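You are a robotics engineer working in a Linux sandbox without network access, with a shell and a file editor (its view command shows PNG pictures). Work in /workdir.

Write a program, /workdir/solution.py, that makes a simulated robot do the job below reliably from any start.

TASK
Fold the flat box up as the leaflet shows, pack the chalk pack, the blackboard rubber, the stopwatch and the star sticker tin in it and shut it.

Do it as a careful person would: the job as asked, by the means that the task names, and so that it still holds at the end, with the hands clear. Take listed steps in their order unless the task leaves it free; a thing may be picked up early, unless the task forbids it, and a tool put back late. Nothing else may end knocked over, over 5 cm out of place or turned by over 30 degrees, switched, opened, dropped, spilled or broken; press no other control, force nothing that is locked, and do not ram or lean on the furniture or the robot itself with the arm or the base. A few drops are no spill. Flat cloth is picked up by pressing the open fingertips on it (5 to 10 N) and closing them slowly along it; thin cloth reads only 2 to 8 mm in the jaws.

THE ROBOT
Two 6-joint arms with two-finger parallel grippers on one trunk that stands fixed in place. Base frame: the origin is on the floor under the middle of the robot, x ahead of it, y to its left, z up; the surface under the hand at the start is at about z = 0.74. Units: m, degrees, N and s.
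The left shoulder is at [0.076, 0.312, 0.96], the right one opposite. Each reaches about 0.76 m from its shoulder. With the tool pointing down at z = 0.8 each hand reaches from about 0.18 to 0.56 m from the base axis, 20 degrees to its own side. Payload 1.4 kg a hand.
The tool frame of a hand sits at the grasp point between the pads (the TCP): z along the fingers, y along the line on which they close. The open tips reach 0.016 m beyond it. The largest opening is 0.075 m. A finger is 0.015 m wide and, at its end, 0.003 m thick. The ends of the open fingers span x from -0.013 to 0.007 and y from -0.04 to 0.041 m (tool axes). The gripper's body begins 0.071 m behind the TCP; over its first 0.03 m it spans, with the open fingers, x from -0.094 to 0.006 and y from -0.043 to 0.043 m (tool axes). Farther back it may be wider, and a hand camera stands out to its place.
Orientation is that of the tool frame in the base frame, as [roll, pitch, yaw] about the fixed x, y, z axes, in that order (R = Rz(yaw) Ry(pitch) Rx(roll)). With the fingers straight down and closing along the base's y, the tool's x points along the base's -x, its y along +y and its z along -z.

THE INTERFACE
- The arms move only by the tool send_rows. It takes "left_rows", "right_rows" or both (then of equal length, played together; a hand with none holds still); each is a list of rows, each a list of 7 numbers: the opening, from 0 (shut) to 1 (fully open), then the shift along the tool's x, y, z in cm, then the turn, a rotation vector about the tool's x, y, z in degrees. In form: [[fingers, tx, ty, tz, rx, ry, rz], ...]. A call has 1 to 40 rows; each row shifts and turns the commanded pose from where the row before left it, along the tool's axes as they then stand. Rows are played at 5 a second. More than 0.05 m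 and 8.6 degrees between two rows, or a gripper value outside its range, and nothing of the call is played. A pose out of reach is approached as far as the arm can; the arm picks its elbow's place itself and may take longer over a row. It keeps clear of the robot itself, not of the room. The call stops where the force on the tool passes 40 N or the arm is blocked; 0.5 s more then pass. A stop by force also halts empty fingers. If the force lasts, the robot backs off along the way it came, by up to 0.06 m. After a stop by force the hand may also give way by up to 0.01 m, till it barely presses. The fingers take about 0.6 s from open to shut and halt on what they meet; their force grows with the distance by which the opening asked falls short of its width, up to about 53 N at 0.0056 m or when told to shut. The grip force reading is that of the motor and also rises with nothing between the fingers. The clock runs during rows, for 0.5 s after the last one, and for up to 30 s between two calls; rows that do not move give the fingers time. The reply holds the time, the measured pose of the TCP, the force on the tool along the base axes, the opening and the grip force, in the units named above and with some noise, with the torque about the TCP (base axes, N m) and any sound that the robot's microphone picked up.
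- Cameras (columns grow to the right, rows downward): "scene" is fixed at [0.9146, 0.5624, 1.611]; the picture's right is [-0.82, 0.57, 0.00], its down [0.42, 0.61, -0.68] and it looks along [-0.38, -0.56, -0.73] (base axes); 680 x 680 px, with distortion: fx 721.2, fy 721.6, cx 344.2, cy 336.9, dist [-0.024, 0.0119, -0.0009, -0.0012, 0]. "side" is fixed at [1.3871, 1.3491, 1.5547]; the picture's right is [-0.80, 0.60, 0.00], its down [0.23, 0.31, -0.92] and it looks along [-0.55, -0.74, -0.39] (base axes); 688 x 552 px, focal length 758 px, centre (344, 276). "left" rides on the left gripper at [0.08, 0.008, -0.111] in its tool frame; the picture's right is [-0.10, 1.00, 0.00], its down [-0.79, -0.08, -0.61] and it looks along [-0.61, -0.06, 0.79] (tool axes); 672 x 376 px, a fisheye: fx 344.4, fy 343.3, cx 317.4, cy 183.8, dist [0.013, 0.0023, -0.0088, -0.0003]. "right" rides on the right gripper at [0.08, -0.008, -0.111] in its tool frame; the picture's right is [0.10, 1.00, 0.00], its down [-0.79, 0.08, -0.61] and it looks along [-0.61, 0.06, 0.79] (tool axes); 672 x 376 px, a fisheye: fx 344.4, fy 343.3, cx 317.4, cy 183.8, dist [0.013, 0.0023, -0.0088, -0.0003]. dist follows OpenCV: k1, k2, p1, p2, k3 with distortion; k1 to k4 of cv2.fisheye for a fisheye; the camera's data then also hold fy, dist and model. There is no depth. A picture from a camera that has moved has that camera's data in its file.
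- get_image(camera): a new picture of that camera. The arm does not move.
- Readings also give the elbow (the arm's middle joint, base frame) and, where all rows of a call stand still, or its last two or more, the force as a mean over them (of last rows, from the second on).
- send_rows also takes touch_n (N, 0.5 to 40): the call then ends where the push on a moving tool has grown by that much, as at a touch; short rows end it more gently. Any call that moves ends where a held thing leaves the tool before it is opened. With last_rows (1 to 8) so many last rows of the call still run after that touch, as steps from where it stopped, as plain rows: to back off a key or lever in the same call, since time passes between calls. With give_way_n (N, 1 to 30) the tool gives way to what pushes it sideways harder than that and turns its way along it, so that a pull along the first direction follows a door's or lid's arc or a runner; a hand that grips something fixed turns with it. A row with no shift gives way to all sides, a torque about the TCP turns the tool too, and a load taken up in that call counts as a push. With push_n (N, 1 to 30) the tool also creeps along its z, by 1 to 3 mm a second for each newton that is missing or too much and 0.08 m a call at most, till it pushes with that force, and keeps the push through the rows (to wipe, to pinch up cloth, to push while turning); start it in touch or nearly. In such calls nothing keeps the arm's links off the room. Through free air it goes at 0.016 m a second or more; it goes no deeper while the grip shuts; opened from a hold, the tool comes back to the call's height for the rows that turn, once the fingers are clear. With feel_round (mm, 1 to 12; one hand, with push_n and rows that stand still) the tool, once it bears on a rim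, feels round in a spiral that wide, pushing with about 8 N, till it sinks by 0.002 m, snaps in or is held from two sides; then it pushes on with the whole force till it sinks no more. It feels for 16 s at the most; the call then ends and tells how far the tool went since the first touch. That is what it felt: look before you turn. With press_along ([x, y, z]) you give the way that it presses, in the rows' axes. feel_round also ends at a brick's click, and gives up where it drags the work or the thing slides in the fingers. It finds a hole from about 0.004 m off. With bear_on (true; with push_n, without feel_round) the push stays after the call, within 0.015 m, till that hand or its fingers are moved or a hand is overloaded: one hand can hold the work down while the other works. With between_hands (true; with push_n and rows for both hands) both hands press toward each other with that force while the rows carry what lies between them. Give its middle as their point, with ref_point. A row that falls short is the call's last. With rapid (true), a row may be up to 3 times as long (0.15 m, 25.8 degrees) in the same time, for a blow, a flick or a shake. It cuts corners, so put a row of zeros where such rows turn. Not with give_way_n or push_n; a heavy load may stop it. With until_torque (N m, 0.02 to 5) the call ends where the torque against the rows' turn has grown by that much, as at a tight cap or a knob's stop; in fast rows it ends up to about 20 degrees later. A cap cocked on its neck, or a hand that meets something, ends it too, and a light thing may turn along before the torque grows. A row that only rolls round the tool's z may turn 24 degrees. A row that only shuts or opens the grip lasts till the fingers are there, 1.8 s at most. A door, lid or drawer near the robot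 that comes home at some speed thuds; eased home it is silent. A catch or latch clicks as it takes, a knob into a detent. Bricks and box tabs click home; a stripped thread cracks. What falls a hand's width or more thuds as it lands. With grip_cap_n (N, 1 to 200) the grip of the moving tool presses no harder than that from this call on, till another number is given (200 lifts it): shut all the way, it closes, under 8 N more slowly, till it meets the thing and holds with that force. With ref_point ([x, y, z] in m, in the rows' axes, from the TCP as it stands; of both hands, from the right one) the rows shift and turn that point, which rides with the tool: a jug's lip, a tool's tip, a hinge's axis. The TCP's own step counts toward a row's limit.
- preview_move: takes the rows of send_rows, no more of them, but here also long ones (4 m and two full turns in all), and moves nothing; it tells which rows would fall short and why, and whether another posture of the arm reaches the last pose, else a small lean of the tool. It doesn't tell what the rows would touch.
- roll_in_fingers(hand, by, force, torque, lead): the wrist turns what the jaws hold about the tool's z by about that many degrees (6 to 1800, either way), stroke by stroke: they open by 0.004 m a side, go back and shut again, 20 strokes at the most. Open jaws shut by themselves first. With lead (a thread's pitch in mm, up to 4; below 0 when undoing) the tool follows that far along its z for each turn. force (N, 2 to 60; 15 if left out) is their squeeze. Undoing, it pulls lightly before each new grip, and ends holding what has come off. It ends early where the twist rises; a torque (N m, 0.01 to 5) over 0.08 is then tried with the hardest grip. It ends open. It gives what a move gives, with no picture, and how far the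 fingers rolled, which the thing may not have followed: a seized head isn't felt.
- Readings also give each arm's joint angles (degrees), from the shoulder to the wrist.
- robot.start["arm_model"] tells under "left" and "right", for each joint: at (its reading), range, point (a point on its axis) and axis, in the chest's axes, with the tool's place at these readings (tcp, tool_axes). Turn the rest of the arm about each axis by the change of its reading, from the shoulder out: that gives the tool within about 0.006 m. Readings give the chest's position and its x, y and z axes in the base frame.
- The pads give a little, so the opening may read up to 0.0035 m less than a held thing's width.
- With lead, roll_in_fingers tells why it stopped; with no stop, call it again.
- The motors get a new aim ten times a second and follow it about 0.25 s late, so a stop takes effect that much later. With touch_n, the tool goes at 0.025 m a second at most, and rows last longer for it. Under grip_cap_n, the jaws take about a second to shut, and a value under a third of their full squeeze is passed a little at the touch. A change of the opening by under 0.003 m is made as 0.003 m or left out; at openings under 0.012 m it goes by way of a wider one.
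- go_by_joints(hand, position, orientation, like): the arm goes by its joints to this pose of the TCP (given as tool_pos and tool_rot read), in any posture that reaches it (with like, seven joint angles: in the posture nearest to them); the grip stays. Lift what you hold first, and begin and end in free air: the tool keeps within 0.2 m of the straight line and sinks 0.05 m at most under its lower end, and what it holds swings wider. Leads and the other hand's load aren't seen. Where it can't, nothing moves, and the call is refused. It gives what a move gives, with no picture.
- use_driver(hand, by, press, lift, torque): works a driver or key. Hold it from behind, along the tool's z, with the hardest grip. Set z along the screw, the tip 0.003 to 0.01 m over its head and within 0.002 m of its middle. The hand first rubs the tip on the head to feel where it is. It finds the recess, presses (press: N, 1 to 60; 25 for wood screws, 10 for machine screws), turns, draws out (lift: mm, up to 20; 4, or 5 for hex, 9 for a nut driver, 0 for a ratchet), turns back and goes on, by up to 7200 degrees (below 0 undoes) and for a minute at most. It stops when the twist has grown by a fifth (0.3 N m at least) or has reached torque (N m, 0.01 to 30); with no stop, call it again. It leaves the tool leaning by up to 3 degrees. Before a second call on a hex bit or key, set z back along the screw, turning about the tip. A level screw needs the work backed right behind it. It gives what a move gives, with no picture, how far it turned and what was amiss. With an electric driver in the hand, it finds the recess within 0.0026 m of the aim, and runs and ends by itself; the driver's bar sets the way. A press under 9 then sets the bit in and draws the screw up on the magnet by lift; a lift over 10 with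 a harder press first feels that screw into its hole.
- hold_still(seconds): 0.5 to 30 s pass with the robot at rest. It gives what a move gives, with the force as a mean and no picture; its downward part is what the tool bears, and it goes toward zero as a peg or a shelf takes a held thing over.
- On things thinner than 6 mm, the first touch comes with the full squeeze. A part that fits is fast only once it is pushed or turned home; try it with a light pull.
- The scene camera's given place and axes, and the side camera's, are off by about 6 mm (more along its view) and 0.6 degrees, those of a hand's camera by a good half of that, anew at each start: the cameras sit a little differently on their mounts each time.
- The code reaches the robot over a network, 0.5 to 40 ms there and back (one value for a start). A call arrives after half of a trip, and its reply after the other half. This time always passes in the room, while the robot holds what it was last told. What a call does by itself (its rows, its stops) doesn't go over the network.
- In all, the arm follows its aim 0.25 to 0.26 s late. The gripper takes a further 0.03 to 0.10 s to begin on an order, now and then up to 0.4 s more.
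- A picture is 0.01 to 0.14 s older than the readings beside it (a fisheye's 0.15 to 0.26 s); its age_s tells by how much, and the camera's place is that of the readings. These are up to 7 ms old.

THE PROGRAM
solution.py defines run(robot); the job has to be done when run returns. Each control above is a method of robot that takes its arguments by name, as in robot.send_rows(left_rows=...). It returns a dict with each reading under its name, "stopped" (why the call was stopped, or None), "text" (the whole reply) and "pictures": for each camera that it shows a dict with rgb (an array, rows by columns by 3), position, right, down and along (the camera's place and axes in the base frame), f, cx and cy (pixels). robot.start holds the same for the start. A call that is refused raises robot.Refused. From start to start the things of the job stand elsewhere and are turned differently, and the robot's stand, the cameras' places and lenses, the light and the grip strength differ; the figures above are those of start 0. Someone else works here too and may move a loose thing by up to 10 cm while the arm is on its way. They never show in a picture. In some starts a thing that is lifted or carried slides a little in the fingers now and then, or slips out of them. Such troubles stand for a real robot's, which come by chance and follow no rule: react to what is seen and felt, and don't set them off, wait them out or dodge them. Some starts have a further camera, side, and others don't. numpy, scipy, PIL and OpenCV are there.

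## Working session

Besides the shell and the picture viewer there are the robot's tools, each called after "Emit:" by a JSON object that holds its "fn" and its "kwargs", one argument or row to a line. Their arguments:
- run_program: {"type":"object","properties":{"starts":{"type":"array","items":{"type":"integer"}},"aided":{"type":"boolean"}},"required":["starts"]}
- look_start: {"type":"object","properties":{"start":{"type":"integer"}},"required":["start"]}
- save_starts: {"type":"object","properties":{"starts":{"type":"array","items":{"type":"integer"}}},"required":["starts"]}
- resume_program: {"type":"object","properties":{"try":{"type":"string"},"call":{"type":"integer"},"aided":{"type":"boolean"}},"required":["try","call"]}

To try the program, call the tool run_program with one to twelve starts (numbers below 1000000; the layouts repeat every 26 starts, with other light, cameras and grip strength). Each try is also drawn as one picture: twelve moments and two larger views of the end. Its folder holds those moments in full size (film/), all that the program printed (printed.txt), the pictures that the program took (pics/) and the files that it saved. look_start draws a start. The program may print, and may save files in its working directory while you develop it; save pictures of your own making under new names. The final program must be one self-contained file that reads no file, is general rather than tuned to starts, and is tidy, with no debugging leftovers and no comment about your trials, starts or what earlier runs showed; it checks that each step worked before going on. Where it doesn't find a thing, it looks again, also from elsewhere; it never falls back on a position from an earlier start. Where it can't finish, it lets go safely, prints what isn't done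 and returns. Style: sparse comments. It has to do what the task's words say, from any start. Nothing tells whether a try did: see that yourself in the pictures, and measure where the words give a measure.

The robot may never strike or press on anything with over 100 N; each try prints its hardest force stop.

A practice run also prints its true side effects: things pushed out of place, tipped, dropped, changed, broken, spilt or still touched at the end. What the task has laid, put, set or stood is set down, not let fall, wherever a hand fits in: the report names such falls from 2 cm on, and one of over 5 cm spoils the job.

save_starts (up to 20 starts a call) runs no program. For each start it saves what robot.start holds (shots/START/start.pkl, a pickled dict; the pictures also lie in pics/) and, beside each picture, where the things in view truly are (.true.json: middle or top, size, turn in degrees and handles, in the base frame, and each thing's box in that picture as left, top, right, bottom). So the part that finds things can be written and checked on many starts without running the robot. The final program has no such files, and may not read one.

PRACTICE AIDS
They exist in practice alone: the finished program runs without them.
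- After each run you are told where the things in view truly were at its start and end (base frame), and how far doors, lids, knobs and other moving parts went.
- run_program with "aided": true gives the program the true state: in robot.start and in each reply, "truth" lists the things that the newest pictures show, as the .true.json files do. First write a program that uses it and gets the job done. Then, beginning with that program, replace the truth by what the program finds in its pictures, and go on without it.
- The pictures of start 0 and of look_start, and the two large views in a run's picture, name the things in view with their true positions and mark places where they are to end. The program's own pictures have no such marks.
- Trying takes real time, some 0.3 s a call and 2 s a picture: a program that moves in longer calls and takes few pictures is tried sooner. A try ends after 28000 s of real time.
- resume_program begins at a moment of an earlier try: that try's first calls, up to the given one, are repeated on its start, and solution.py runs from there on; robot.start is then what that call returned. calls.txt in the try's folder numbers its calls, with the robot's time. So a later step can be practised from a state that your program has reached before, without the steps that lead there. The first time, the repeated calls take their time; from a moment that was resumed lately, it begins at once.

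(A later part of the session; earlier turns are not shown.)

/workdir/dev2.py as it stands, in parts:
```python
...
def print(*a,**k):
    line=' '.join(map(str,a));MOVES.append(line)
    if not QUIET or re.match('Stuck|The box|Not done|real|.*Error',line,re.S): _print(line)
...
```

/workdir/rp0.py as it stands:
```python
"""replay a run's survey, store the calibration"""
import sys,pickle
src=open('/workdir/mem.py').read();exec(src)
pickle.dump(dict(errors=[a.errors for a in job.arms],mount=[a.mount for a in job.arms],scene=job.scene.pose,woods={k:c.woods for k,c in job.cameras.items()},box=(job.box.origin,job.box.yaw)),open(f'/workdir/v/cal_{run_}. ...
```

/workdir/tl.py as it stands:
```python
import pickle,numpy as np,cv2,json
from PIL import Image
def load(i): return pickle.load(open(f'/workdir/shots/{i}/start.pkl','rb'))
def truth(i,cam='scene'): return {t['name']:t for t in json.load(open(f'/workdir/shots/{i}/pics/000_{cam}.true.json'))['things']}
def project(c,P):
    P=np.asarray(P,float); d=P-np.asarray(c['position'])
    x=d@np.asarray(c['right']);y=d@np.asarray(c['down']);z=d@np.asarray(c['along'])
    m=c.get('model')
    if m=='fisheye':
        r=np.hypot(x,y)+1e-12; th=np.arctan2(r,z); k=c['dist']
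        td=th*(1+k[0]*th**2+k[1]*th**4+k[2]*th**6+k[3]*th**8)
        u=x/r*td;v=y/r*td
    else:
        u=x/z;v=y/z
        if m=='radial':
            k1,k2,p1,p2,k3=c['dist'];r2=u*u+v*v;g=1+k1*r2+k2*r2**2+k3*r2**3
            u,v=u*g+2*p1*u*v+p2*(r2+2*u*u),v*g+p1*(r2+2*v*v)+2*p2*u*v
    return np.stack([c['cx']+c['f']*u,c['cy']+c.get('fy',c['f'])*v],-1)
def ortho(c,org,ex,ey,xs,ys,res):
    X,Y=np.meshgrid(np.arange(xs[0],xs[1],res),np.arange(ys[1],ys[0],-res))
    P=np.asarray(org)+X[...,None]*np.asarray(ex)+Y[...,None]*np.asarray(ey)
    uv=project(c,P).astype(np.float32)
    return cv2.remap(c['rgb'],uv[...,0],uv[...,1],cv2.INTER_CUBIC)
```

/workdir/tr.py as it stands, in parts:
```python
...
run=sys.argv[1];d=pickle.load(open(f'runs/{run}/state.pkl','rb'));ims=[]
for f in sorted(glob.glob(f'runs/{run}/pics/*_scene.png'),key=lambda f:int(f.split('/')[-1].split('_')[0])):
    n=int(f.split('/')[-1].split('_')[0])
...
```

```bash
cd /workdir; cat core.py; sed -n '/^class Thing/,/^class Table/p' sight.py
```

```text
import copy
import heapq
import re
from collections import Counter
from contextlib import suppress
from itertools import islice, product

import numpy as np
import cv2
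from scipy import ndimage
from scipy.optimize import least_squares
from scipy.spatial.transform import Rotation

X, Y, Z = np.eye(3)
MM = 0.001


def turn(axis, degrees):
    return spin(np.asarray(axis, float) * np.radians(degrees))


def spin(v):
    return cv2.Rodrigues(np.asarray(v, float))[0]


def unspin(R):
    return Rotation.from_matrix(R).as_rotvec()


def unit(v):
    return v / np.linalg.norm(v, axis=-1, keepdims=True)


def heading(degrees):
    return np.array([np.cos(np.radians(degrees)), np.sin(np.radians(degrees)), 0])


def wrap(degrees, period=360):
    return (degrees + period / 2) % period - period / 2


def attitude(camera, lean=0, toward=0):
    """Fingers down, camera side at one azimuth, then the wrist leaning toward another."""
    upright = np.column_stack([heading(camera), heading(camera - 90), -Z])
    return turn(heading(toward + 90), lean) @ upright


# ---------------------------------------------------------------- arm model

LOW = np.radians([-148, -88, 2, -88, 2, -118])
HIGH = np.radians([173, 118, 175, 88, 178, 118])
UPPER, FORE, CRANK = 0.264, np.hypot(0.245, 0.06), np.arctan2(0.06, 0.245)
STRAIGHTEST = np.radians(31)  # a straighter elbow makes the arm unsteady and its force reading wild
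WRIST = np.array([0.044, 0, 0.1663])
STIFFNESS = np.array([80, 80, 80, 20, 12, 12.0])
BACKLASH = np.radians([0.2, 0.7, 0.5, 0.3, 0.35, 0.35])
TIP = np.array([0, 0, 0.0145])
SPAN = 0.075


def forward(side, q):
    """TCP, tool axes, and a point on and the axis of each joint; side is 1 for the left arm."""
    q = np.moveaxis(q, -1, 0)[..., None]
    out = X * np.cos(q[0]) - side * Y * np.sin(q[0])
    across = Y * np.cos(q[0]) + side * X * np.sin(q[0])

    def link(pitch):
        return out * np.cos(pitch) - Z * np.sin(pitch)

    base = 0 * out + [0.06, 0.3 * side, 0.96]
    shoulder = base + 0.02 * out
    elbow = shoulder + UPPER * link(q[1] - np.pi / 2)
    knuckle = elbow + FORE * link(q[1] + q[2] - np.pi / 2 - CRANK)
    pitch = q[1] + q[2] + q[3] - np.pi / 2
    ahead, under = link(pitch), link(pitch + np.pi / 2)
    wrist = knuckle + 0.074 * ahead
    z = ahead * np.sin(q[4]) - side * across * np.cos(q[4])
    y = across * np.sin(q[4]) + side * ahead * np.cos(q[4])
    c, s = np.cos(q[5]), -side * np.sin(q[5])
    R = np.stack([c * under + s * y, c * y - s * under, z], -1)
    points = np.stack([base, shoulder, elbow, knuckle, wrist, wrist], -2)
    axes = np.stack([0 * out - side * Z, across, across, across, -side * under, -side * z], -2)
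    return wrist + R @ WRIST, R, points, axes


def inverse(side, p, R):
    """Joint angles and the margin in degrees to the nearest limit, for any stack of poses."""
    d = p - R @ WRIST - [0.06, 0.3 * side, 0.96]
    azimuth = np.arctan2(d[..., 1], d[..., 0])
    out = np.stack([np.cos(azimuth), np.sin(azimuth), 0 * azimuth], -1)
    across = np.stack([-out[..., 1], out[..., 0], 0 * azimuth], -1)
    x, z = R[..., 0], R[..., 2]
    pitch = np.arctan2(-z[..., 2], (z * out).sum(-1))
    r = np.hypot(d[..., 0], d[..., 1]) - 0.02 - 0.074 * np.cos(pitch)
    h = d[..., 2] + 0.074 * np.sin(pitch)
    cosine = (r * r + h * h - UPPER ** 2 - FORE ** 2) / (2 * UPPER * FORE)
    bend = np.arccos(np.clip(cosine, -1, 1))
    lift = np.arctan2(r, h) - np.arctan2(FORE * np.sin(bend), UPPER + FORE * np.cos(bend))
    under = -out * np.sin(pitch)[..., None] - Z * np.cos(pitch)[..., None]
    roll = np.arctan2((np.cross(z, under) * x).sum(-1), (under * x).sum(-1))
    q = np.stack([-side * azimuth, lift, bend + CRANK, pitch + np.pi / 2 - lift - bend - CRANK,
                  np.arccos(np.clip(-side * (z * across).sum(-1), -1, 1)), -side * roll], -1)
    margin = np.degrees(np.minimum(q - LOW, HIGH - q).min(-1))
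    stretch = np.where(cosine < 1, np.degrees(bend) - 20, -20 - 200 * (cosine - 1))
    return q, np.minimum(margin, stretch)


def push_torques(side, q, point, force):
    _, _, points, axes = forward(side, q)
    return (np.cross(point[..., None, :] - points, force[..., None, :]) * axes).sum(-1)


def weight_torques(side, q):
    p, R, points, axes = forward(side, q)
    centres = np.concatenate([(points[..., 1:5, :] + points[..., 2:, :]) / 2, (p + R @ [-0.04, 0, -0.09])[..., None, :]], -2)
    levers = (np.cross(centres[..., None, :, :] - points[..., None, :], -Z) * axes[..., None, :]).sum(-1)
    return np.triu(levers, -1) @ (9.81 * np.array([1.3, 1.0, 0.45, 0.4, 0.8]))


class GiveUp(Exception):
    pass


    """A step was cut short, or things were not as it took them to be."""


class Short(Again):
    """The robot would not go all the way."""


class Aim:
    """Where the tool's point `at` is to be, with the opening and the force to push with."""

    def __init__(self, p, R, width=0.0, force=(0, 0, 0), at=TIP):
        self.p, self.R, self.width = np.array(p, float), R, width
        self.force, self.at = np.array(force, float), np.array(at, float)

    @property
    def tcp(self):
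        return self.p - self.R @ self.at

    def but(self, by=(0, 0, 0), **changes):
        fields = dict(vars(self), **changes)
        return Aim(**dict(fields, p=fields['p'] + np.asarray(by)))

    def toward(self, goal, step, degrees):
        start = self.tcp + self.R @ goal.at
        w = unspin(self.R.T @ goal.R)
        n = int(np.ceil(max(np.linalg.norm(goal.p - start) / step, np.degrees(np.linalg.norm(w)) / degrees,
                            np.linalg.norm(goal.force - self.force) / 6, 0.5)))
        return [Aim(start + (goal.p - start) * t, self.R @ spin(w * t), self.width + (goal.width - self.width) * t,
                    self.force + (goal.force - self.force) * t, goal.at) for t in np.arange(1, n + 1) / n]


def camera_pose(picture):
    return np.array(picture['position']), np.column_stack([picture[k] for k in ('right', 'down', 'along')])


class Arm:
    def __init__(self, bot, name):
        self.bot, self.name = bot, name
        self.side = 1 if name == 'left' else -1
        self.busy, self.load = False, np.zeros((0, 3))  # the load's outline in the tool's axes
        self.wall = -0.49  # how far to the right the arm may go; more once the table is seen to go on there
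        self.errors = np.zeros(18)  # joint offsets, the camera's shift and turn, the joints' sag per N m
        self.adopt(self.width)
        picture = bot.reply.get('pictures', {}).get(name)
        if picture:
            (p, R), (position, axes) = self.read_pose(), camera_pose(picture)
            self.mount = R.T @ (position - p), R.T @ axes

    def read(self, key):
        return np.array(self.bot.reply[f'{self.name}_{key}'])

    @property
    def width(self):
        return float(self.read('grip_width'))

    def read_pose(self):
        return self.read('tool_pos'), Rotation.from_euler('xyz', self.read('tool_rot'), degrees=True).as_matrix()

    def joints(self):
        return inverse(self.side, *self.read_pose())[0]

    def offsets(self, q):
        return self.errors[:6] + self.errors[12:] * weight_torques(self.side, q)

    def pose(self):
        q = self.joints()
        return forward(self.side, q + self.offsets(q))[:2]

    def joints_of(self, camera):
        R = camera[1] @ self.mount[1].T
        return inverse(self.side, camera[0] - R @ self.mount[0], R)[0]

    def mounted(self, errors):
        return self.mount[0] + errors[6:9], spin(errors[9:12]) @ self.mount[1]

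    def camera(self, q, errors):
        p, R = forward(self.side, q + errors[:6] + errors[12:] * weight_torques(self.side, q))[:2]
        position, axes = self.mounted(errors)
        return p + R @ position, R @ axes

    def tip(self, at=TIP):
        p, R = self.pose()
        return p + R @ at

    def adopt(self, width):
        """Take the measured pose as the commanded one, as the robot does after a stop."""
        self.q, self.slack, self.bias = self.joints(), np.zeros(6), np.zeros(6)
        self.command = self.read_pose()
        self.aim = Aim(self.tip(), self.pose()[1], width)

    def motor_joints(self, q):
        return q - self.offsets(q - self.errors[:6])

    def command_for(self, aim):
        true = inverse(self.side, aim.tcp, aim.R)[0]
        q = self.motor_joints(true)
        self.slack = np.clip(self.slack + (q - self.q) / np.radians(0.25), -1, 1)
        self.q, self.aim = q, aim
        torques = push_torques(self.side, true, aim.p, aim.force)
        q = q + self.slack * BACKLASH + self.bias + torques / STIFFNESS
        q += max(STRAIGHTEST - q[2], 0) * np.array([0, -0.49, 1, -0.51, 0, 0])
        return forward(self.side, q + np.clip(np.clip(q, LOW + 0.025, HIGH - 0.025) - q, -0.2, 0.2))[:2]

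    def trace(self, aims, step, degrees):
        path = [self.aim]
        for aim in aims:
            path += path[-1].toward(aim, step, degrees)
        return path[1:]

    def move(self, *aims, **options):
        self.bot.move({self: aims}, **options)

    def insist(self, most):
        """Lean against whatever holds the soft joints back, by up to `most` N."""
        cap = most * np.array([0.5, 0.5, 0.4, 0.25, 0.18, 0.06]) / STIFFNESS
        self.bias = np.clip(self.bias + 0.7 * (self.q - self.joints()), -cap, cap)

    def follow(self, *aims, stride=2, most=8, **options):
        for i in range(0, len(aims), stride):
            self.move(*aims[i:i + stride], **options)
            self.insist(most)

    def settle(self, within=0.005):
        """Nudge a free hand to its aim; friction stops it short."""
        for _ in range(2):
            if np.linalg.norm(self.tip(self.aim.at) - self.aim.p) > within and not self.aim.force.any():
                self.insist(5)
                self.move(self.aim)
        self.relax()

    def relax(self):
        self.bias = np.zeros(6)


class Bot:
    def __init__(self, robot):
        self.robot, self.reply, self.clicks = robot, robot.start, 0
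        self.left, self.right = Arm(self, 'left'), Arm(self, 'right')

    def call(self, control, **arguments):
        reply = getattr(self.robot, control)(**arguments)
        self.clicks += ' '.join(re.findall('heard.*', reply['text'])).count('click')
        if 'left_tool_pos' in reply:
            self.reply = reply
        return reply

    def wait(self, seconds):
        while seconds >= 0.5:
            self.call('hold_still', seconds=float(min(seconds, 30)))
            seconds -= 30

    def rows(self, paths):
        """Per row, each arm's numbers and the state that they leave it in."""
        rows = []
        for i in range(max(map(len, paths.values()))):
            goals = {arm: arm.command_for(path[min(i, len(path) - 1)]) for arm, path in paths.items()}
            steps = {arm: (p - arm.command[0], unspin(arm.command[1].T @ R)) for arm, (p, R) in goals.items()}
            n = int(np.ceil(max(max(np.linalg.norm(d) / 0.048, np.linalg.norm(w) / 0.145, 1) for d, w in steps.values())))
            for _ in range(n):
                rows.append({})
                for arm, (d, w) in steps.items():
                    p, R = arm.command
                    grip = float(np.clip(arm.aim.width / SPAN, 0, 1))
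                    arm.command = p + d / n, R @ spin(w / n)
                    rows[-1][arm] = [grip, *(100 * R.T @ d / n).tolist(), *np.degrees(w / n).tolist()], dict(vars(arm))
        return rows

    def move(self, aims, step=0.02, degrees=6, persist=0, **options):
        """Play the paths together, as far as they are in reach; `persist` times, go on after a stop."""
        def named(rows):
            return {f'{arm.name}_rows': [row[arm][0] for row in rows] for arm in aims}

        played = {arm: (None, dict(vars(arm))) for arm in aims}
        rows = self.rows({arm: arm.trace(path, step, degrees) for arm, path in aims.items()})
        for i in range(0, len(rows), 40):
            part = rows[i:i + 40]
            text = self.call('preview_move', **named(part))['text']
            short = [int(n) for n in re.findall(r'fall short\D*(\d+)', text)]
            part = part[:max(min(short) - 1, 0)] if short else part
            if part:
                played = part[-1]
                stopped = self.call('send_rows', **named(part), **options)['stopped']
                if stopped:
                    goals = {arm: [arm.aim] for arm in (self.left, self.right) if arm.busy or arm in aims}
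                    for arm in self.left, self.right:
                        arm.adopt((played[arm][1]['aim'] if arm in aims else arm.aim).width)
                    if persist:
                        return self.move(goals, step, degrees, persist - 1, **options)
                    raise Again(stopped)
            if short:
                for arm in aims:
                    vars(arm).update(played[arm][1])
                raise Short(text)
class Thing:
    """An upright block or disc, known by its colour. `origin` is the middle of its underside.

    `patch` is the coloured part: its share of the width, and the height at which it begins.
    """

    def __init__(self, size, colour, is_round=False, patch=(1, 0)):
        self.size, self.colour, self.is_round, self.patch = np.array(size, float), colour, is_round, patch
        self.origin, self.yaw = TABLE * Z, 0

    def at(self, origin, yaw):
        thing = copy.copy(self)
        thing.origin, thing.yaw = np.array(origin, float), yaw
        return thing

    def point(self, p):
        return self.origin + np.asarray(p, float) @ turn(Z, self.yaw).T * MM

    def outline(self, share=1, bottom=0):
        ring = np.array([heading(a)[:2] for a in range(0, 360, 15)])
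        if not self.is_round:
            ring /= np.abs(ring).max(1, keepdims=True)
        return self.point([(*(share * self.size[:2] / 2 * spot), z) for spot in ring for z in (bottom, self.size[2])])

    def distance(self, points):
        p = np.abs((points - self.origin) @ turn(Z, self.yaw) / MM - Z * self.size[2] / 2)
        if self.is_round:
            p = np.stack([np.hypot(p[..., 0], p[..., 1]), 0 * p[..., 0], p[..., 2]], -1)
        return np.linalg.norm(np.maximum(p - self.size / 2, 0), axis=-1) * MM

    def fitted(self, views, radius, yaws, cell):
        """Where its silhouette best covers its colour, and how well: up to 1, for each view that shows it whole."""
        n, half = round(radius / cell), round((np.hypot(*self.size[:2]) / 2 + 40) * MM / cell)
        height = self.origin[2] + self.size[2] * MM
        grid = table_grid(self.origin[:2] - (n + half) * cell, (2 * (n + half) + 1,) * 2, cell, height)
        charts = [np.nan_to_num(sample(self.colour(view).astype(np.float32), view.project(grid))) for view in views]
        best = -np.inf, self
        for yaw in yaws:
            points, total = self.at(self.origin, self.yaw + yaw).outline(*self.patch), 0
            for view, chart in zip(views, charts):
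                eye = view.pose[0]
                shadow = eye + (points - eye) * ((eye[2] - height) / (eye[2] - points[:, 2:]))
                hull = cv2.convexHull(np.rint(16 * ((shadow - self.origin)[:, 1::-1] / cell + half)).astype(np.int32))
                shape = cv2.fillConvexPoly(np.zeros((2 * half + 1,) * 2, np.float32), hull, 1, shift=4)
                rim = shape - cv2.GaussianBlur(shape, (0, 0), 0.008 / cell)
                total = total + cv2.matchTemplate(chart, rim / np.abs(rim).sum(), cv2.TM_CCORR)
            if total.max() > best[0]:
                shift = (np.array(np.unravel_index(total.argmax(), total.shape)) - n) * cell
                best = total.max(), self.at(self.origin + [*shift, 0], self.yaw + yaw)
        return best

    def found(self, views, radius, turns=90):
        """The thing at its place within `radius` of here, and how sure that is."""
        thing = self.fitted(views, radius, [0] if self.is_round else range(-turns, turns, 5), 0.004)[1]
        score, thing = thing.fitted(views, 0.012, [0] if self.is_round else np.arange(-4, 4.1, 1), 0.001)
        return thing, score


TRAY = Thing((240, 210, 12), lambda view: 1.0 * is_blue(view.soft) - view.warm)
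```

```bash
cd /workdir; export OMP_NUM_THREADS=1 OPENBLAS_NUM_THREADS=1; for r in 151 152 174; do (python rp0.py 115_start$r > v/rp0_$r.txt 2>&1 &) ; done
cat > cs.py <<'E'
"""contact sheet of a run's scene pictures round a point: cs.py RUN lo hi [x y half] """
import sys,glob,json,numpy as np,cv2
from tl import project
run,lo,hi=sys.argv[1],int(sys.argv[2]),int(sys.argv[3]);x,y,h=map(float,sys.argv[4:7]) if sys.argv[4:] else (.36,-.11,.2)
fs=sorted([f for f in glob.glob(f'runs/{run}/pics/*_scene.png') if lo<=int(f.split('/')[-1].split('_')[0])<=hi],key=lambda f:int(f.split('/')[-1].split('_')[0]))
if len(fs)>30: fs=[fs[i] for i in np.linspace(0,len(fs)-1,30).astype(int)]
ims=[];W=250
for f in fs:
    c=json.load(open(f[:-3]+'json'));c={k:np.array(v) if isinstance(v,list) else v for k,v in c.items()};im=cv2.imread(f);p=np.array([x,y,.78]);u=project(c,p);s=c['f']/np.linalg.norm(p-c['position'])*h
    k=W/2/s;im=cv2.warpAffine(im,np.array([[k,0,W/2-u[0]*k],[0,k,W/2-u[1]*k]]),(W,W),flags=cv2.INTER_CUBIC)
    im=(255*np.clip(im/np.percentile(im,99),0,1)**.8).astype(np.uint8);cv2.putText(im,f.split('/')[-1].split('_')[0],(4,16),0,.55,(0,255,255),2);ims.append(im)
w=6
while len(ims)%w: ims.append(ims[0]*0)
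cv2.imwrite(sys.argv[7] if sys.argv[7:] else 'v/a.png',np.vstack([np.hstack(ims[j:j+w]) for j in range(0,len(ims),w)]))
E
python cs.py 115_start151 440 1240 .36 -.11 .22 v/a.png; python cs.py 115_start151 1240 2300 .36 -.11 .22 v/b.png
```

```text
(no output)
```

View /workdir/v/a.png

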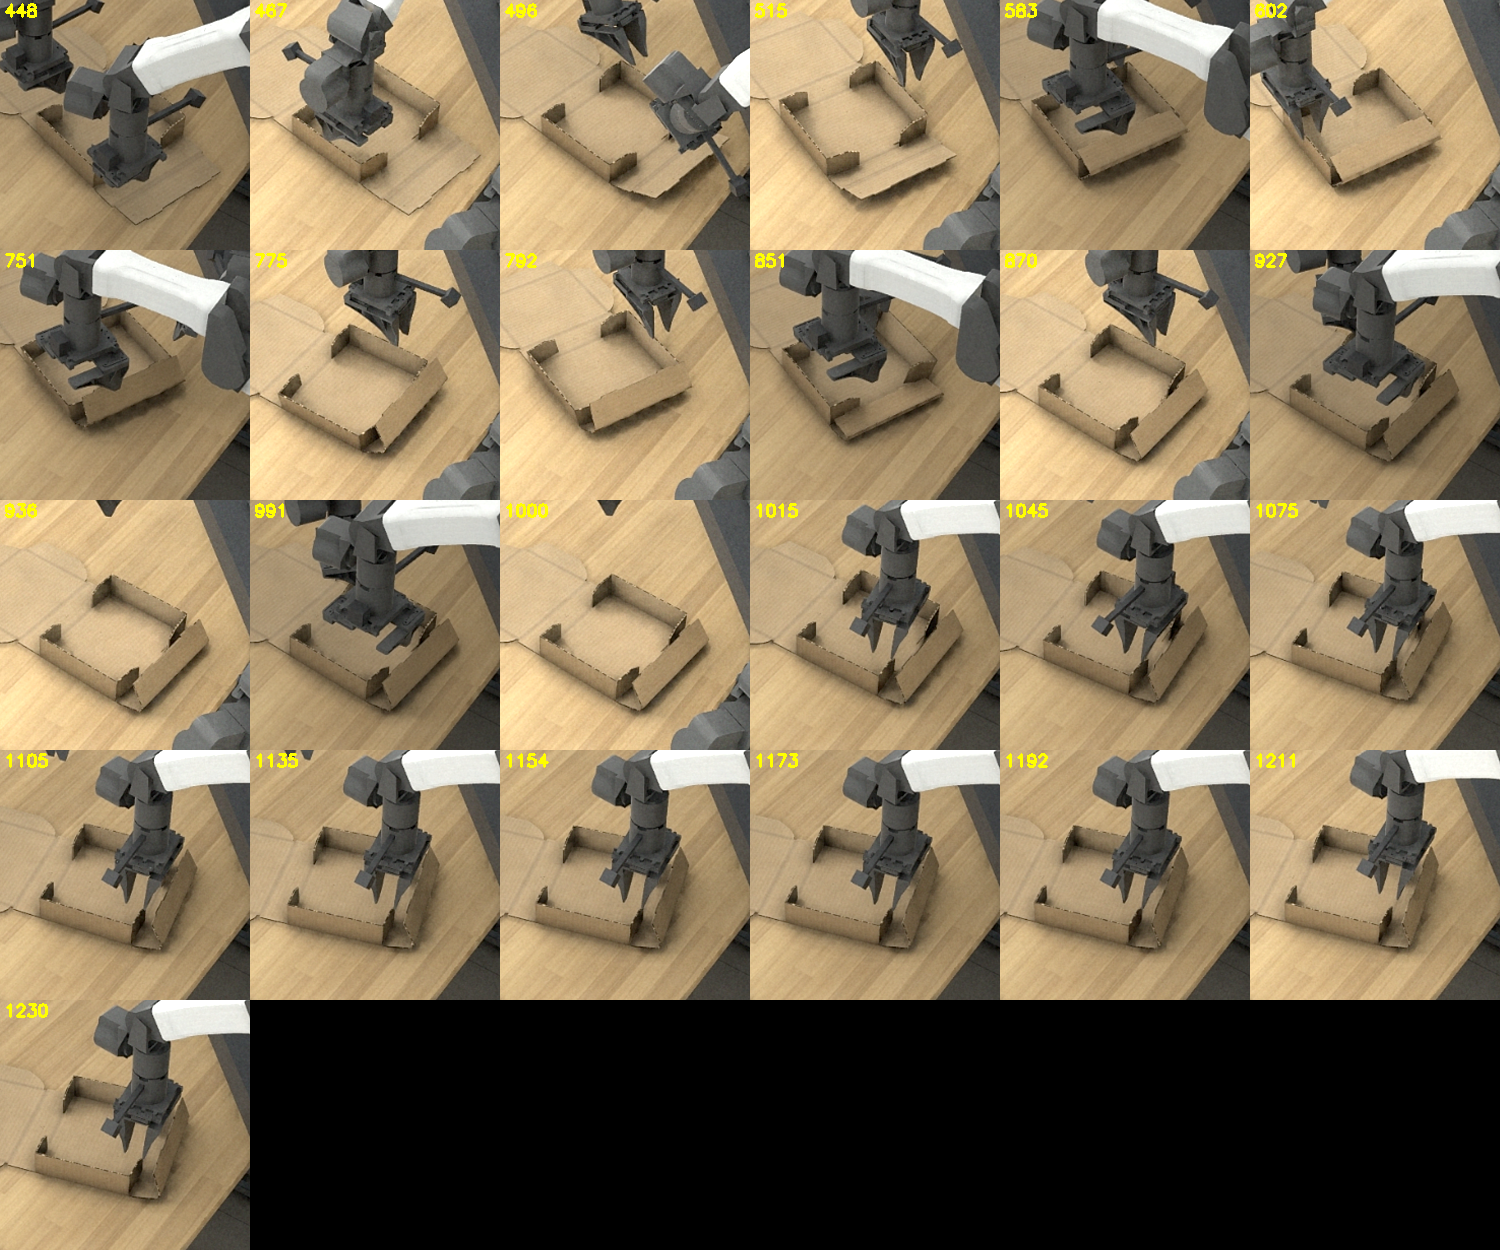

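View /workdir/v/b.png

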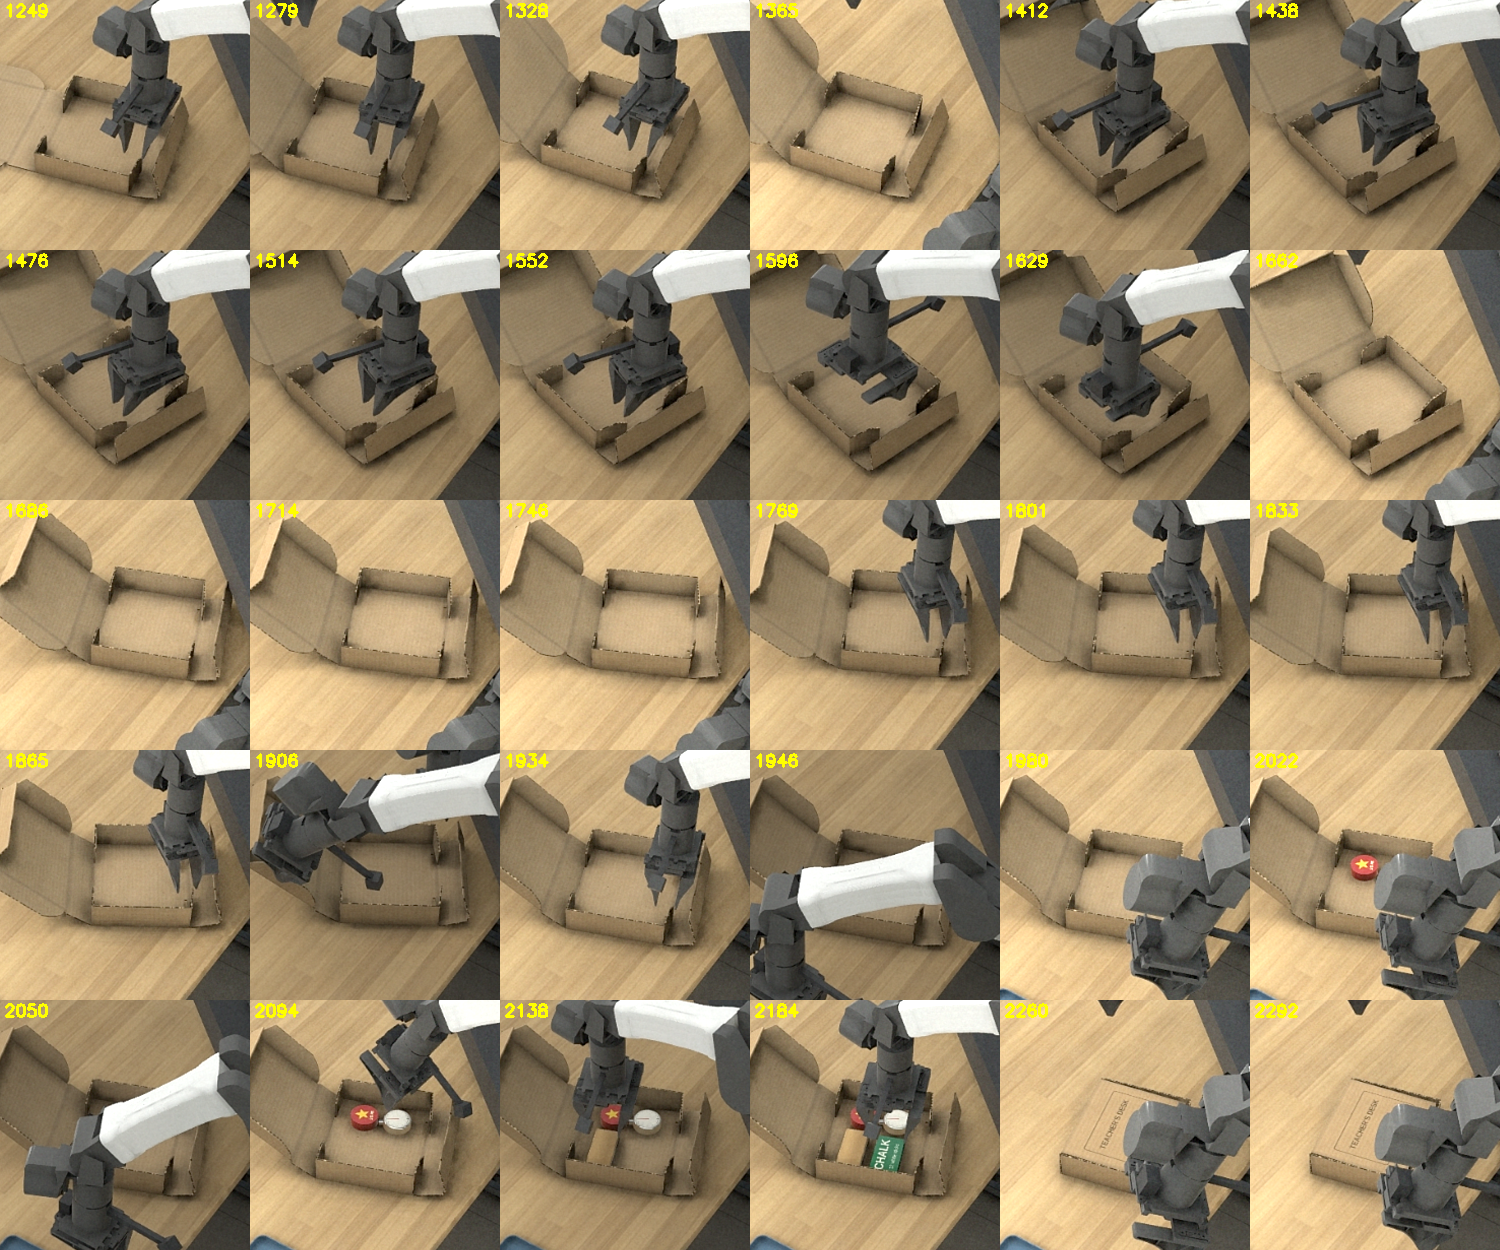

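```bash
cd /workdir; python - <<'E'
import glob
def show(run,lo,hi):
    L=[l.split() for l in open(f'runs/{run}/calls.txt')]
    t0=0;out=[]
    for l in L:
        n,t,c=int(l[0]),float(l[1]),l[3]
        if lo<=n<=hi and c!='preview_move': out.append('%d:%s%.1f%s'%(n,c[0].upper(),t-t0,' '.join(l[4:])))
        t0=t
    print(run,' '.join(out));print()
show('115_start151',455,965)
E
ls runs/115_start151/pics/*.png | xargs -n1 basename | sort -n | awk -F_ '$1>490 && $1<1020' | tr '\n' ' '; cat v/rp0_*.txt; ./g.sh 113_start63 'click|front' 30 | head -30; cat g.sh
```

```text
115_start151 456:S2.5 458:S1.3 460:S2.8 461:G0.0 462:H1.1 463:G0.0 464:H1.1 465:G0.0 467:S3.3 469:S1.5 470:H1.0 471:G0.0 473:S1.5 475:S2.1 477:S2.7 479:S2.3 480:G0.0 481:H1.1 482:G0.0 484:S2.7 486:S2.0 487:H1.0 488:G0.0 490:S2.0 492:S1.3 494:S1.3 496:S1.4 498:S1.1 500:S1.1 502:S1.2 504:S1.1 506:S0.7 508:S1.0 510:S0.9 512:S0.9 514:S1.0 516:S0.9 518:S1.4 520:S1.0 522:S0.7 524:S1.5 526:S2.0 528:S2.1 530:S1.3 532:S1.5 534:S1.5 536:S1.5 538:S2.3 540:S2.5 542:S1.3 544:S2.6 546:S1.3 547:G0.1 548:H1.0 549:G0.0 550:H1.1 551:G0.0 553:S3.9 555:S2.5 556:H1.1 557:G0.0 559:S1.5 561:S2.2 563:S2.7 565:S2.7 566:G0.0 567:H1.1 568:G0.0 570:S2.5 572:S3.1 573:H1.0 574:G0.0 576:S1.9 578:S1.4 580:S1.3 582:S1.8 584:S1.1 586:S1.1 588:S1.1 590:S0.9 592:S0.9 594:S0.9 596:S0.9 598:S0.9 600:S1.4 602:S0.9 604:S0.9 606:S0.8 608:S1.7 610:S1.9 612:S2.0 614:S1.9 616:S1.9 618:S1.7 620:S1.5 622:S1.3 624:S1.7 626:S1.1 628:S1.6 630:S1.1 632:S1.5 634:S1.2 636:S1.5 638:S1.5 640:S1.2 642:S1.5 644:S1.1 646:S1.5 648:S1.1 650:S1.5 652:S1.2 654:S2.3 656:S2.1 658:S2.7 660:S0.9 662:S1.3 664:S1.0 666:S0.9 668:S1.5 670:S1.6 672:S1.3 674:S1.7 676:S1.4 678:S1.7 680:S1.3 682:S1.8 684:S1.3 686:S0.7 688:S1.6 690:S1.5 692:S1.1 694:S1.5 696:S1.3 698:S1.7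 700:S1.3 702:S1.7 704:S1.2 706:S2.4 708:S1.3 710:S2.5 712:S1.3 713:G0.0 714:H1.1 715:G0.0 716:H1.0 717:G0.0 719:S3.9 722:S0.9 724:S0.7 726:S7.0 727:H1.0 728:G0.0 730:S1.6 732:S2.1 734:S2.7 736:S2.4 737:G0.0 738:H1.0 739:G0.0 741:S0.7 743:S0.7 744:H1.0 745:G0.0 747:S1.5 749:S2.5 751:S2.8 753:S2.3 754:G0.0 755:H1.0 756:G0.1 758:S2.6 760:S2.0 761:H1.0 762:G0.1 764:S1.9 766:S1.3 768:S1.3 770:S1.3 772:S1.7 774:S1.1 776:S1.1 778:S1.2 780:S0.7 782:S1.0 784:S1.0 786:S0.9 788:S1.4 790:S0.9 792:S1.0 794:S0.9 796:S1.2 798:S1.8 800:S1.9 802:S1.7 804:S1.5 806:S2.3 808:S1.4 810:S2.7 812:S1.3 813:G0.0 814:H1.1 815:G0.0 816:H1.0 817:G0.0 819:S3.7 821:S1.9 822:H1.0 823:G0.0 825:S1.5 827:S6.7 829:S2.7 831:S2.7 832:G0.0 833:H1.1 834:G0.0 836:S2.9 838:S2.2 839:H1.0 840:G0.0 842:S1.9 844:S1.3 846:S1.3 848:S1.3 850:S1.6 852:S1.2 854:S1.1 856:S1.3 858:S0.7 860:S0.9 862:S0.9 864:S1.0 866:S0.9 868:S0.9 870:S1.5 872:S0.9 874:S1.2 876:S1.6 878:S1.7 880:S1.5 882:S2.3 884:S1.3 886:S2.4 888:S1.3 889:G0.0 890:H1.1 891:G0.0 892:H1.0 893:G0.1 895:S3.3 897:S1.5 898:G0.1 900:S2.7 902:S2.2 903:H1.0 904:G0.0 906:S1.9 908:S1.3 910:S1.3 912:S1.4 914:S1.6 916:S1.1 918:S1.1 920:S1.1 922:S0.7 924:S0.9 926:S0.9 928:S1.0 930:S1.0 932:S0.9 934:S1.4 936:S0.9 938:S0.7 940:S1.5 942:S1.8 944:S1.5 946:S2.3 948:S1.3 950:S2.1 952:S1.3 953:G0.0 954:H1.1 955:G0.0 956:H1.1 957:G0.0 959:S3.4 961:S1.5 962:G0.0 964:S6.5

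496_scene.png 498_left.png 500_right.png 506_right.png 515_scene.png 517_right.png 523_right.png 583_scene.png 585_left.png 587_right.png 593_right.png 602_scene.png 604_right.png 610_right.png 751_scene.png 753_left.png 755_right.png 766_right.png 775_scene.png 777_right.png 783_right.png 792_scene.png 794_right.png 800_right.png 851_scene.png 853_left.png 855_right.png 861_right.png 870_scene.png 872_right.png 878_right.png 927_scene.png 929_left.png 931_right.png 936_scene.png 942_right.png 991_scene.png 993_left.png 995_right.png 1000_scene.png 1006_left.png 1015_scene.png 1017_left.png 1019_right.png #!/bin/bash
grep -v -E '^    (left|right) [-0-9]' /workdir/runs/$1/moves.txt | sed -n "/$2/,\$p" | head -${3:-30} | sed -E 's/ (LB|RB|F|I|Lw|Rw)=(8[6-9]|9[0-9])//g; s/ T[0-9]+//; s/^  \. //' | cut -c1-${W:-150}
```

```bash
cd /workdir; cat mk.sh; echo ---; cat x4.py; echo ---; cat x9.py; echo ---; cat t7.sh; echo ---; cat dev2.py; echo; cat v/rp0_151.txt; ls -la v/cal_115*; sed -n '/^def parking/,$p' plan.py
```

```text
#!/bin/bash
cd /workdir; cat core.py plan.py sight.py job.py fold.py lid.py pack.py main.py dev2.py $1.py > solution.py
---
def run(robot):
    global QUIET
    job=begin(robot,Packer);QUIET=True
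    try: do_job(job)
    except Exception: print(err())
    finally: finish(job)
---
def run(robot):
    global QUIET
    job=begin(robot,Packer,RUN,CALL);QUIET=True
    try:
        job.close()
    except Exception: print(err())
    finally:
        finish(job,False)
        _print('\n'.join(MOVES[:45]))
---
#!/bin/bash
cd /workdir; ./mk.sh x7; echo "RUN,CALL,WIDTH=$1" >> solution.py
---

import pickle,os,sys,time,traceback
SHORT={'left side':'Ls','right side':'Rs','left front ear':'LF','right front ear':'RF','left back ear':'LB','right back ear':'RB','front':'F','inner':'I','back':'B','lid':'lid','tuck':'tk','left wing':'Lw','right wing':'Rw'}
LONG={'front':'front wall','top':'wall top','inner':'inner wall','back':'back wall','tuck':'lid flap','left wing':'left lid wing','right wing':'right lid wing'}
I=lambda v:'('+','.join('%d'%round(x) for x in v)+')'
class Proxy:
    def __init__(s,robot): s.robot,s.start,s.Refused,s.n,s.truth,s.fresh,s.t=robot,robot.start,robot.Refused,0,{},set(),0;s.take(robot.start)
    def take(s,r):
        s.t=r.get('time_s',s.t)
        if r.get('truth'): s.fresh={x['name'] for x in r['truth']};s.truth.update({x['name']:x for x in r['truth']})
    def __getattr__(s,k):
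        def f(**kw):
            s.n+=1;t0=time.time();r=getattr(s.robot,k)(**kw);TIMES[k]+=time.time()-t0;s.take(r)
            for c,p in r.get('pictures',{}).items(): p['n']=s.n
            if k in('send_rows','hold_still') and JOB[0] and JOB[0].table and kw.get('seconds',9)>2: say('  .',arms=[a for a in JOB[0].arms if a.name+'_rows' in kw or a.busy],reply=r)
            return r
        return f
TIMES=Counter();T0=time.time();JOB=[None];VERBOSE=False;LOG=[];STATES={};SEEN=set()
def true_box(P):
    t=P.truth;fb=t['flat box'];yaw=fb['yaw']
    if {'flat box back wall','flat box front wall'}<=P.fresh:
        d=np.array(t['flat box back wall']['pivot'])-t['flat box front wall']['pivot'];yaw=np.degrees(np.arctan2(d[1],d[0]))-90
    a={k:t['flat box '+LONG.get(k,k)]['now'] for k in NAMES if 'flat box '+LONG.get(k,k) in t};a['inner']=a['top']=(a.get('inner',0)+a.get('top',0))/2
    return Box([*fb['centre'][:2],.74],yaw).folded(a)
def say(tag,arms=(),reply=None,show=None):
    job=JOB[0];P=job.bot.robot;b=job.box;out=f'{tag} #{P.n} t{P.t:.0f}'
    if 'flat box' in P.truth:
        T=true_box(P);out+=f" d{I(b.local(T.origin)[:2])}{wrap(T.yaw-b.yaw):+.0f}"+(f" tilt{P.truth['flat box']['tilt']}" if P.truth['flat box']['tilt']>1 else '')
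        for k in SHORT:
            fresh='flat box '+LONG.get(k,k) in P.fresh
            if reply is not None:
                if fresh and abs(T.angles[k]-b.angles[k])>3: out+=f' {SHORT[k]}={T.angles[k]:.0f}'
            elif k in(show or()) or fresh and abs(T.angles[k]-b.angles[k])>3.5: out+=f" {SHORT[k]}={b.angles[k]:.0f}/{T.angles[k]:.0f}{'' if fresh else '?'}"
    else: out+=' '+I([*b.origin[:2]*1000,b.yaw])+''.join(f' {SHORT[k]}={b.angles[k]:.0f}' for k in show or())
    if reply is not None:
        old=job.bot.reply;job.bot.reply=reply
        if ' I=' in out or ' F=' in out: out+=' T%.0f'%P.truth.get('flat box wall top',{}).get('now',-1)
        for h in arms: out+=f" |{h.name[0]} {I(b.local(h.tip(h.aim.at)))}{'e'+I(b.R.T@e*1000) if np.linalg.norm(e:=h.tip(h.aim.at)-h.aim.p)>.005 and h.aim.p[2]<.8 else ''} F{I(b.R.T@h.read('ft_force'))} w{1000*h.width:.0f}"
        job.bot.reply=old
        out+=''.join(' '+l[:60] for l in reply['text'].split('\n') if 'click' in l or 'thud' in l or 'stopped' in l)
    if reply is not None: out=re.sub(r' (LF|RF|Ls|Rs)=(8[7-9]|9[0-5])| t\d+','',out).replace('stopped in row','STOP')
    if reply is None or VERBOSE: print(out)
    else: MOVES.append(out)
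MOVES=[];_print=print;QUIET=False;SUM=[]
def print(*a,**k):
    line=' '.join(map(str,a));MOVES.append(line)
    if not QUIET or re.match('Stuck|The box|Not done|real|.*Error',line,re.S): _print(line)
def snapshot(job):
    d={k:v for k,v in vars(job).items() if k not in('hazards','bot','arms','left','right','lenses','scene','table')}
    d['cameras']={k:c.woods for k,c in job.cameras.items()}
    d['tray']=job.tray and(job.tray.origin,job.tray.yaw)
    return pickle.dumps(plain(dict(job=d,arms=[{k:v for k,v in vars(a).items() if k!='bot'} for a in job.arms],n=job.bot.robot.n)))
def plain(x):
    if isinstance(x,Box): return ('Box',x.origin,x.yaw,x.angles)
    if isinstance(x,Aim): return ('Aim',vars(x))
    if isinstance(x,Grown): return None
    if isinstance(x,Thing): return ('Thing',[k for k,v in THINGS().items() if v.colour is x.colour][0],x.origin,x.yaw)
    if isinstance(x,dict): return {k:plain(v) for k,v in x.items()}
    if isinstance(x,list): return [plain(v) for v in x]
    return x
THINGS=lambda:{'tray':TRAY,**globals().get('ITEMS',{})}
def rich(x):
    if isinstance(x,tuple) and x and isinstance(x[0],str):
        return Box(*x[1:]) if x[0]=='Box' else Aim(**x[1]) if x[0]=='Aim' else THINGS()[x[1]].at(*x[2:]) if x[0]=='Thing' else x
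    if isinstance(x,dict): return {k:rich(v) for k,v in x.items()}
    if isinstance(x,list): return [rich(v) for v in x]
    return x
LASTROWS=[0]
def instrument(cls):
    hb=View.hidden_by;View.hidden_by=lambda v,*b:(setattr(v,'balls',b),hb(v,*b))[1]
    rows=Bot.rows
    def rows2(s,p): LASTROWS[0]=rows(s,p);return LASTROWS[0]
    Bot.rows=rows2
    look,survey,achieve,trk=cls.look,cls.survey,cls.achieve,track
    def track2(views,box,doubts):
        r=trk(views,box,doubts);track2.last=f'v{len(views)} s{r[2]:.2f}'
        P=JOB[0].bot.robot
        LOG.append(dict(n=P.n,views=[(dict(v.lens,rgb=np.clip(v.rgb,0,255).round().astype(np.uint8)),v.pose) for v in views],balls=[getattr(v,'balls',None) for v in views],prior=plain(box),doubts=dict(doubts),truth='flat box' in P.truth and plain(true_box(P)),fresh=set(P.fresh)));return r
    globals()['track']=track2
    def look2(s,*a,**k):
        d=s.outcomes[0];r=look(s,*a,**k);say('  look '+track2.last+' '+I([*s.box.origin[:2]*1000,wrap(s.box.yaw)]),show=d);STATES[s.bot.robot.n]=snapshot(s);return r
    def survey2(s):
        survey(s);say('survey '+I([*s.box.origin[:2]*1000,s.box.yaw]));STATES[s.bot.robot.n]=snapshot(s)
    def achieve2(s,what,*a,**k):
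        if not a[1](s.box.angles): print(what,'at',I([*s.box.origin[:2]*1000,s.box.yaw]))
        SUM.append(' '+''.join(x[0] for x in what.split()[-3:] if x not in('the','in','up'))+':')
        try: return achieve(s,what,*a,**k)
        finally: SUM.append('!'*(s.goes['setback']-1))
    for nm in('carry','drag','slide_tray'): setattr(cls,nm,(lambda f,c:lambda s,g:(SUM.append(c),f(s,g))[1])(getattr(cls,nm),nm[0]))
    cls.look,cls.survey,cls.achieve=look2,survey2,achieve2
    def note(s,*w):
        if isinstance(w[0],Short):
            k=min(int(n) for n in re.findall(r'fall short\D*(\d+)',str(w[0])))-1;row=LASTROWS[0][min(k,len(LASTROWS[0])-1)]
            w=(re.sub(r'would fall short|the arm would|; short.*','',str(w[0])),[(I(np.degrees(v[1]['q'])),round(1000*Sweep(a,[v[1]['aim']]).room[0]),round(1000*Sweep(a,[v[1]['aim']]).gap_to(Sweep(s.other(a),[s.other(a).aim]))[0])) for a,v in row.items()],[I(np.degrees(a.q)) for a in s.arms])
        if 0: w=(re.sub(r'row \d+.*?\(|; no clear.*|; another.*','',str(w[0])),'gap',float(Sweep(s.left,[s.left.aim]).gap_to(Sweep(s.right,[s.right.aim]))[0]),'room',[round(1000*Sweep(a,[a.aim]).room[0]) for a in s.arms],[I(np.degrees(a.q)) for a in s.arms])
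        if w[0] in globals().get('ITEMS',()) and len(w)==2: return MOVES.append('    %s %.2f'%w)
        if w[0] in('left','right'): return MOVES.append('    '+' '.join(str(round(1000*x) if isinstance(x,(float,np.floating)) else x) for x in w))
        note0(s,*w)
    cls.note=note
    note0=lambda s,*w:print('   ',*[round(1000*x) if isinstance(x,(float,np.floating)) else str(x)[:200] for x in w])
def begin(robot,cls,run=None,call=None):
    instrument(cls);P=Proxy(robot)
    if run:
        import glob;d=pickle.load(open(glob.glob(f'/workdir/runs/{run}*/state.pkl')[0],'rb'));st=rich(pickle.loads(d['states'][call]));STATES.update({k:v for k,v in d['states'].items() if k<=call})
        P.n=call;first=robot.start if 'left_tool_pos' in robot.start else P.hold_still(seconds=.5)
        P.start=dict(first,pictures=d['pictures']);job=cls(P);cams=job.cameras;vars(job).update(st['job']);[setattr(cams[k],'woods',w) for k,w in st['job'].get('cameras',{}).items()];job.cameras=cams;job.outcomes=[{}];job.goes=Counter(job.goes);job.tray=TRAY.at(*st['job']['tray']);job.scene.pose=d['scene']
        job.table=Table.__new__(Table);vars(job.table).update(d['table'])
        for a,v in zip(job.arms,st['arms']): vars(a).update(v)
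    else: job=cls(P)
    JOB[0]=job;return job
def finish(job,pics=True):
    print('real s',round(time.time()-T0),'cpu',round(time.process_time()),re.sub(r' \w+:(?= |$)','',''.join(SUM)))
    open('moves.txt','w').write('\n'.join(MOVES))
    pickle.dump(dict(states=STATES,pictures=job.bot.robot.start['pictures'],scene=job.scene.pose,table=job.table and vars(job.table)),open('state.pkl','wb'))
    if pics:
        for e in LOG: e['views']=[({k:v for k,v in l.items() if k!='rgb'},cv2.imencode('.png',np.clip(l['rgb'],0,255).round().astype(np.uint8))[1],p) for l,p in e['views']]
        pickle.dump(LOG,open('log.pkl','wb'))
def err():
    e=sys.exc_info()[1]
    return repr(e) if isinstance(e,GiveUp) else '\n'.join(l for l in traceback.format_exc().split('\n') if '^^' not in l and '~~' not in l)[-500:]

def parking(arm):
    base = np.array([0.06, 0.3 * arm.side, 0])
    turns = -arm.side * np.array([-25, 5, 35, 60])
    return [Aim(np.maximum(base + reach * heading(a), [0, arm.wall + 0.115, 0.93]), attitude(a + 180, 20, a + 180), arm.aim.width)
            for a, reach in zip(turns, (0.31, 0.31, 0.33, 0.38))]


def shortfall(room, tight_start, tight_end):
    """How far a path comes too near to things, allowing for ends that are meant to be near them."""
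    need, ramp = np.full(len(room), 0.015), 0.003 * np.arange(len(room)) - 0.004
    if tight_start:
        need = np.minimum(need, room[0] + ramp)
    if tight_end:
        need = np.minimum(need, room[-1] + ramp[::-1])
    return max(0, (need - room).max())


def air_around(sweep, obstacles, berth=0):
    return np.min([sweep.room + 0.007 - berth / 2, sweep.balls[:, FINGERS, 2].min(-1) - TABLE - 0.02]
                  + [sweep.gap_from(thing) for thing in obstacles], 0)


def detours(arm, ends, obstacles, chance):
    """Some free poses not far from the ends of a way."""
    q = chance.choice([inverse(arm.side, aim.tcp, aim.R)[0] for aim in ends], 200) + chance.normal(0, 0.25, (200, 6))
    aims = [Aim(p, R, arm.aim.width, at=np.zeros(3)) for p, R in zip(*forward(arm.side, q)[:2])]
    return [aim for aim, room in zip(aims, air_around(Sweep(arm, aims), obstacles)) if room > 0.025][:8]


def travel(bot, goals, obstacles, berth, chance=None):
    """Take one or both hands to their goals through free air; the other one steps aside if it has to."""
    arms = bot.left, bot.right
    stops = [[arm.aim, goals.get(arm, arm.aim)] + parking(arm) for arm in arms]
    for arm, own in zip(arms, stops):
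        own += [aim.but(Z * (0.93 - aim.p[2])) for aim in own[:2] if aim.p[2] < 0.9]
        if chance:
            own += detours(arm, own[:2], obstacles, chance)
        if arm.busy:
            del own[1:]
    still = [[Sweep(arm, [aim]) for aim in own] for arm, own in zip(arms, stops)]
    lines = {}

    def cost(k, a, b, other):
        if (k, a, b) not in lines:
            line = joint_line(arms[k], stops[k][a], stops[k][b])
            sweep = Sweep(arms[k], line)
            lines[k, a, b] = line, sweep, air_around(sweep, obstacles, berth)
        line, sweep, room = lines[k, a, b]
        gap = sweep.gap_to(still[1 - k][other]) - berth
        begins = a == 0 and (other == 0 or other == 1 and arms[1 - k] not in goals)
        ends = b == 1 and (arms[1 - k].busy or other == 1 and arms[1 - k] in goals)
        lack = max(shortfall(room, a < 2, b < 2), shortfall(gap, begins, ends))
        return 4 + len(line) + (chance.uniform(0, 10) if chance else 0) + 1e4 * lack

    queue, seen = [(0, (0, 0), [])], set()
    while queue:
        total, state, legs = heapq.heappop(queue)
        if total > 220:
            return False
        if all(at == 1 or arm not in goals for arm, at in zip(arms, state)):
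            break
        if state not in seen:
            seen.add(state)
            for k in (0, 1):
                for b in range(1, len(stops[k])):
                    after = (b, state[1]) if k == 0 else (state[0], b)
                    if after not in seen:
                        heapq.heappush(queue, (total + cost(k, state[k], b, state[1 - k]), after, legs + [(k, state[k], b)]))
    for k, a, b in legs:
        line = lines[k, a, b][0]
        try:
            arms[k].move(*line[1:], step=0.045, degrees=8)
        except Short:
            reached = np.argmin([np.linalg.norm(aim.p - arms[k].aim.tcp) for aim in line])
            arms[k].move(*line[reached::-1][1:] or line[:1], step=0.045, degrees=8)
            raise
        arms[k].aim = stops[k][b].but(force=np.zeros(3))
    return Truels: cannot access 'v/cal_115*': No such file or directory
```

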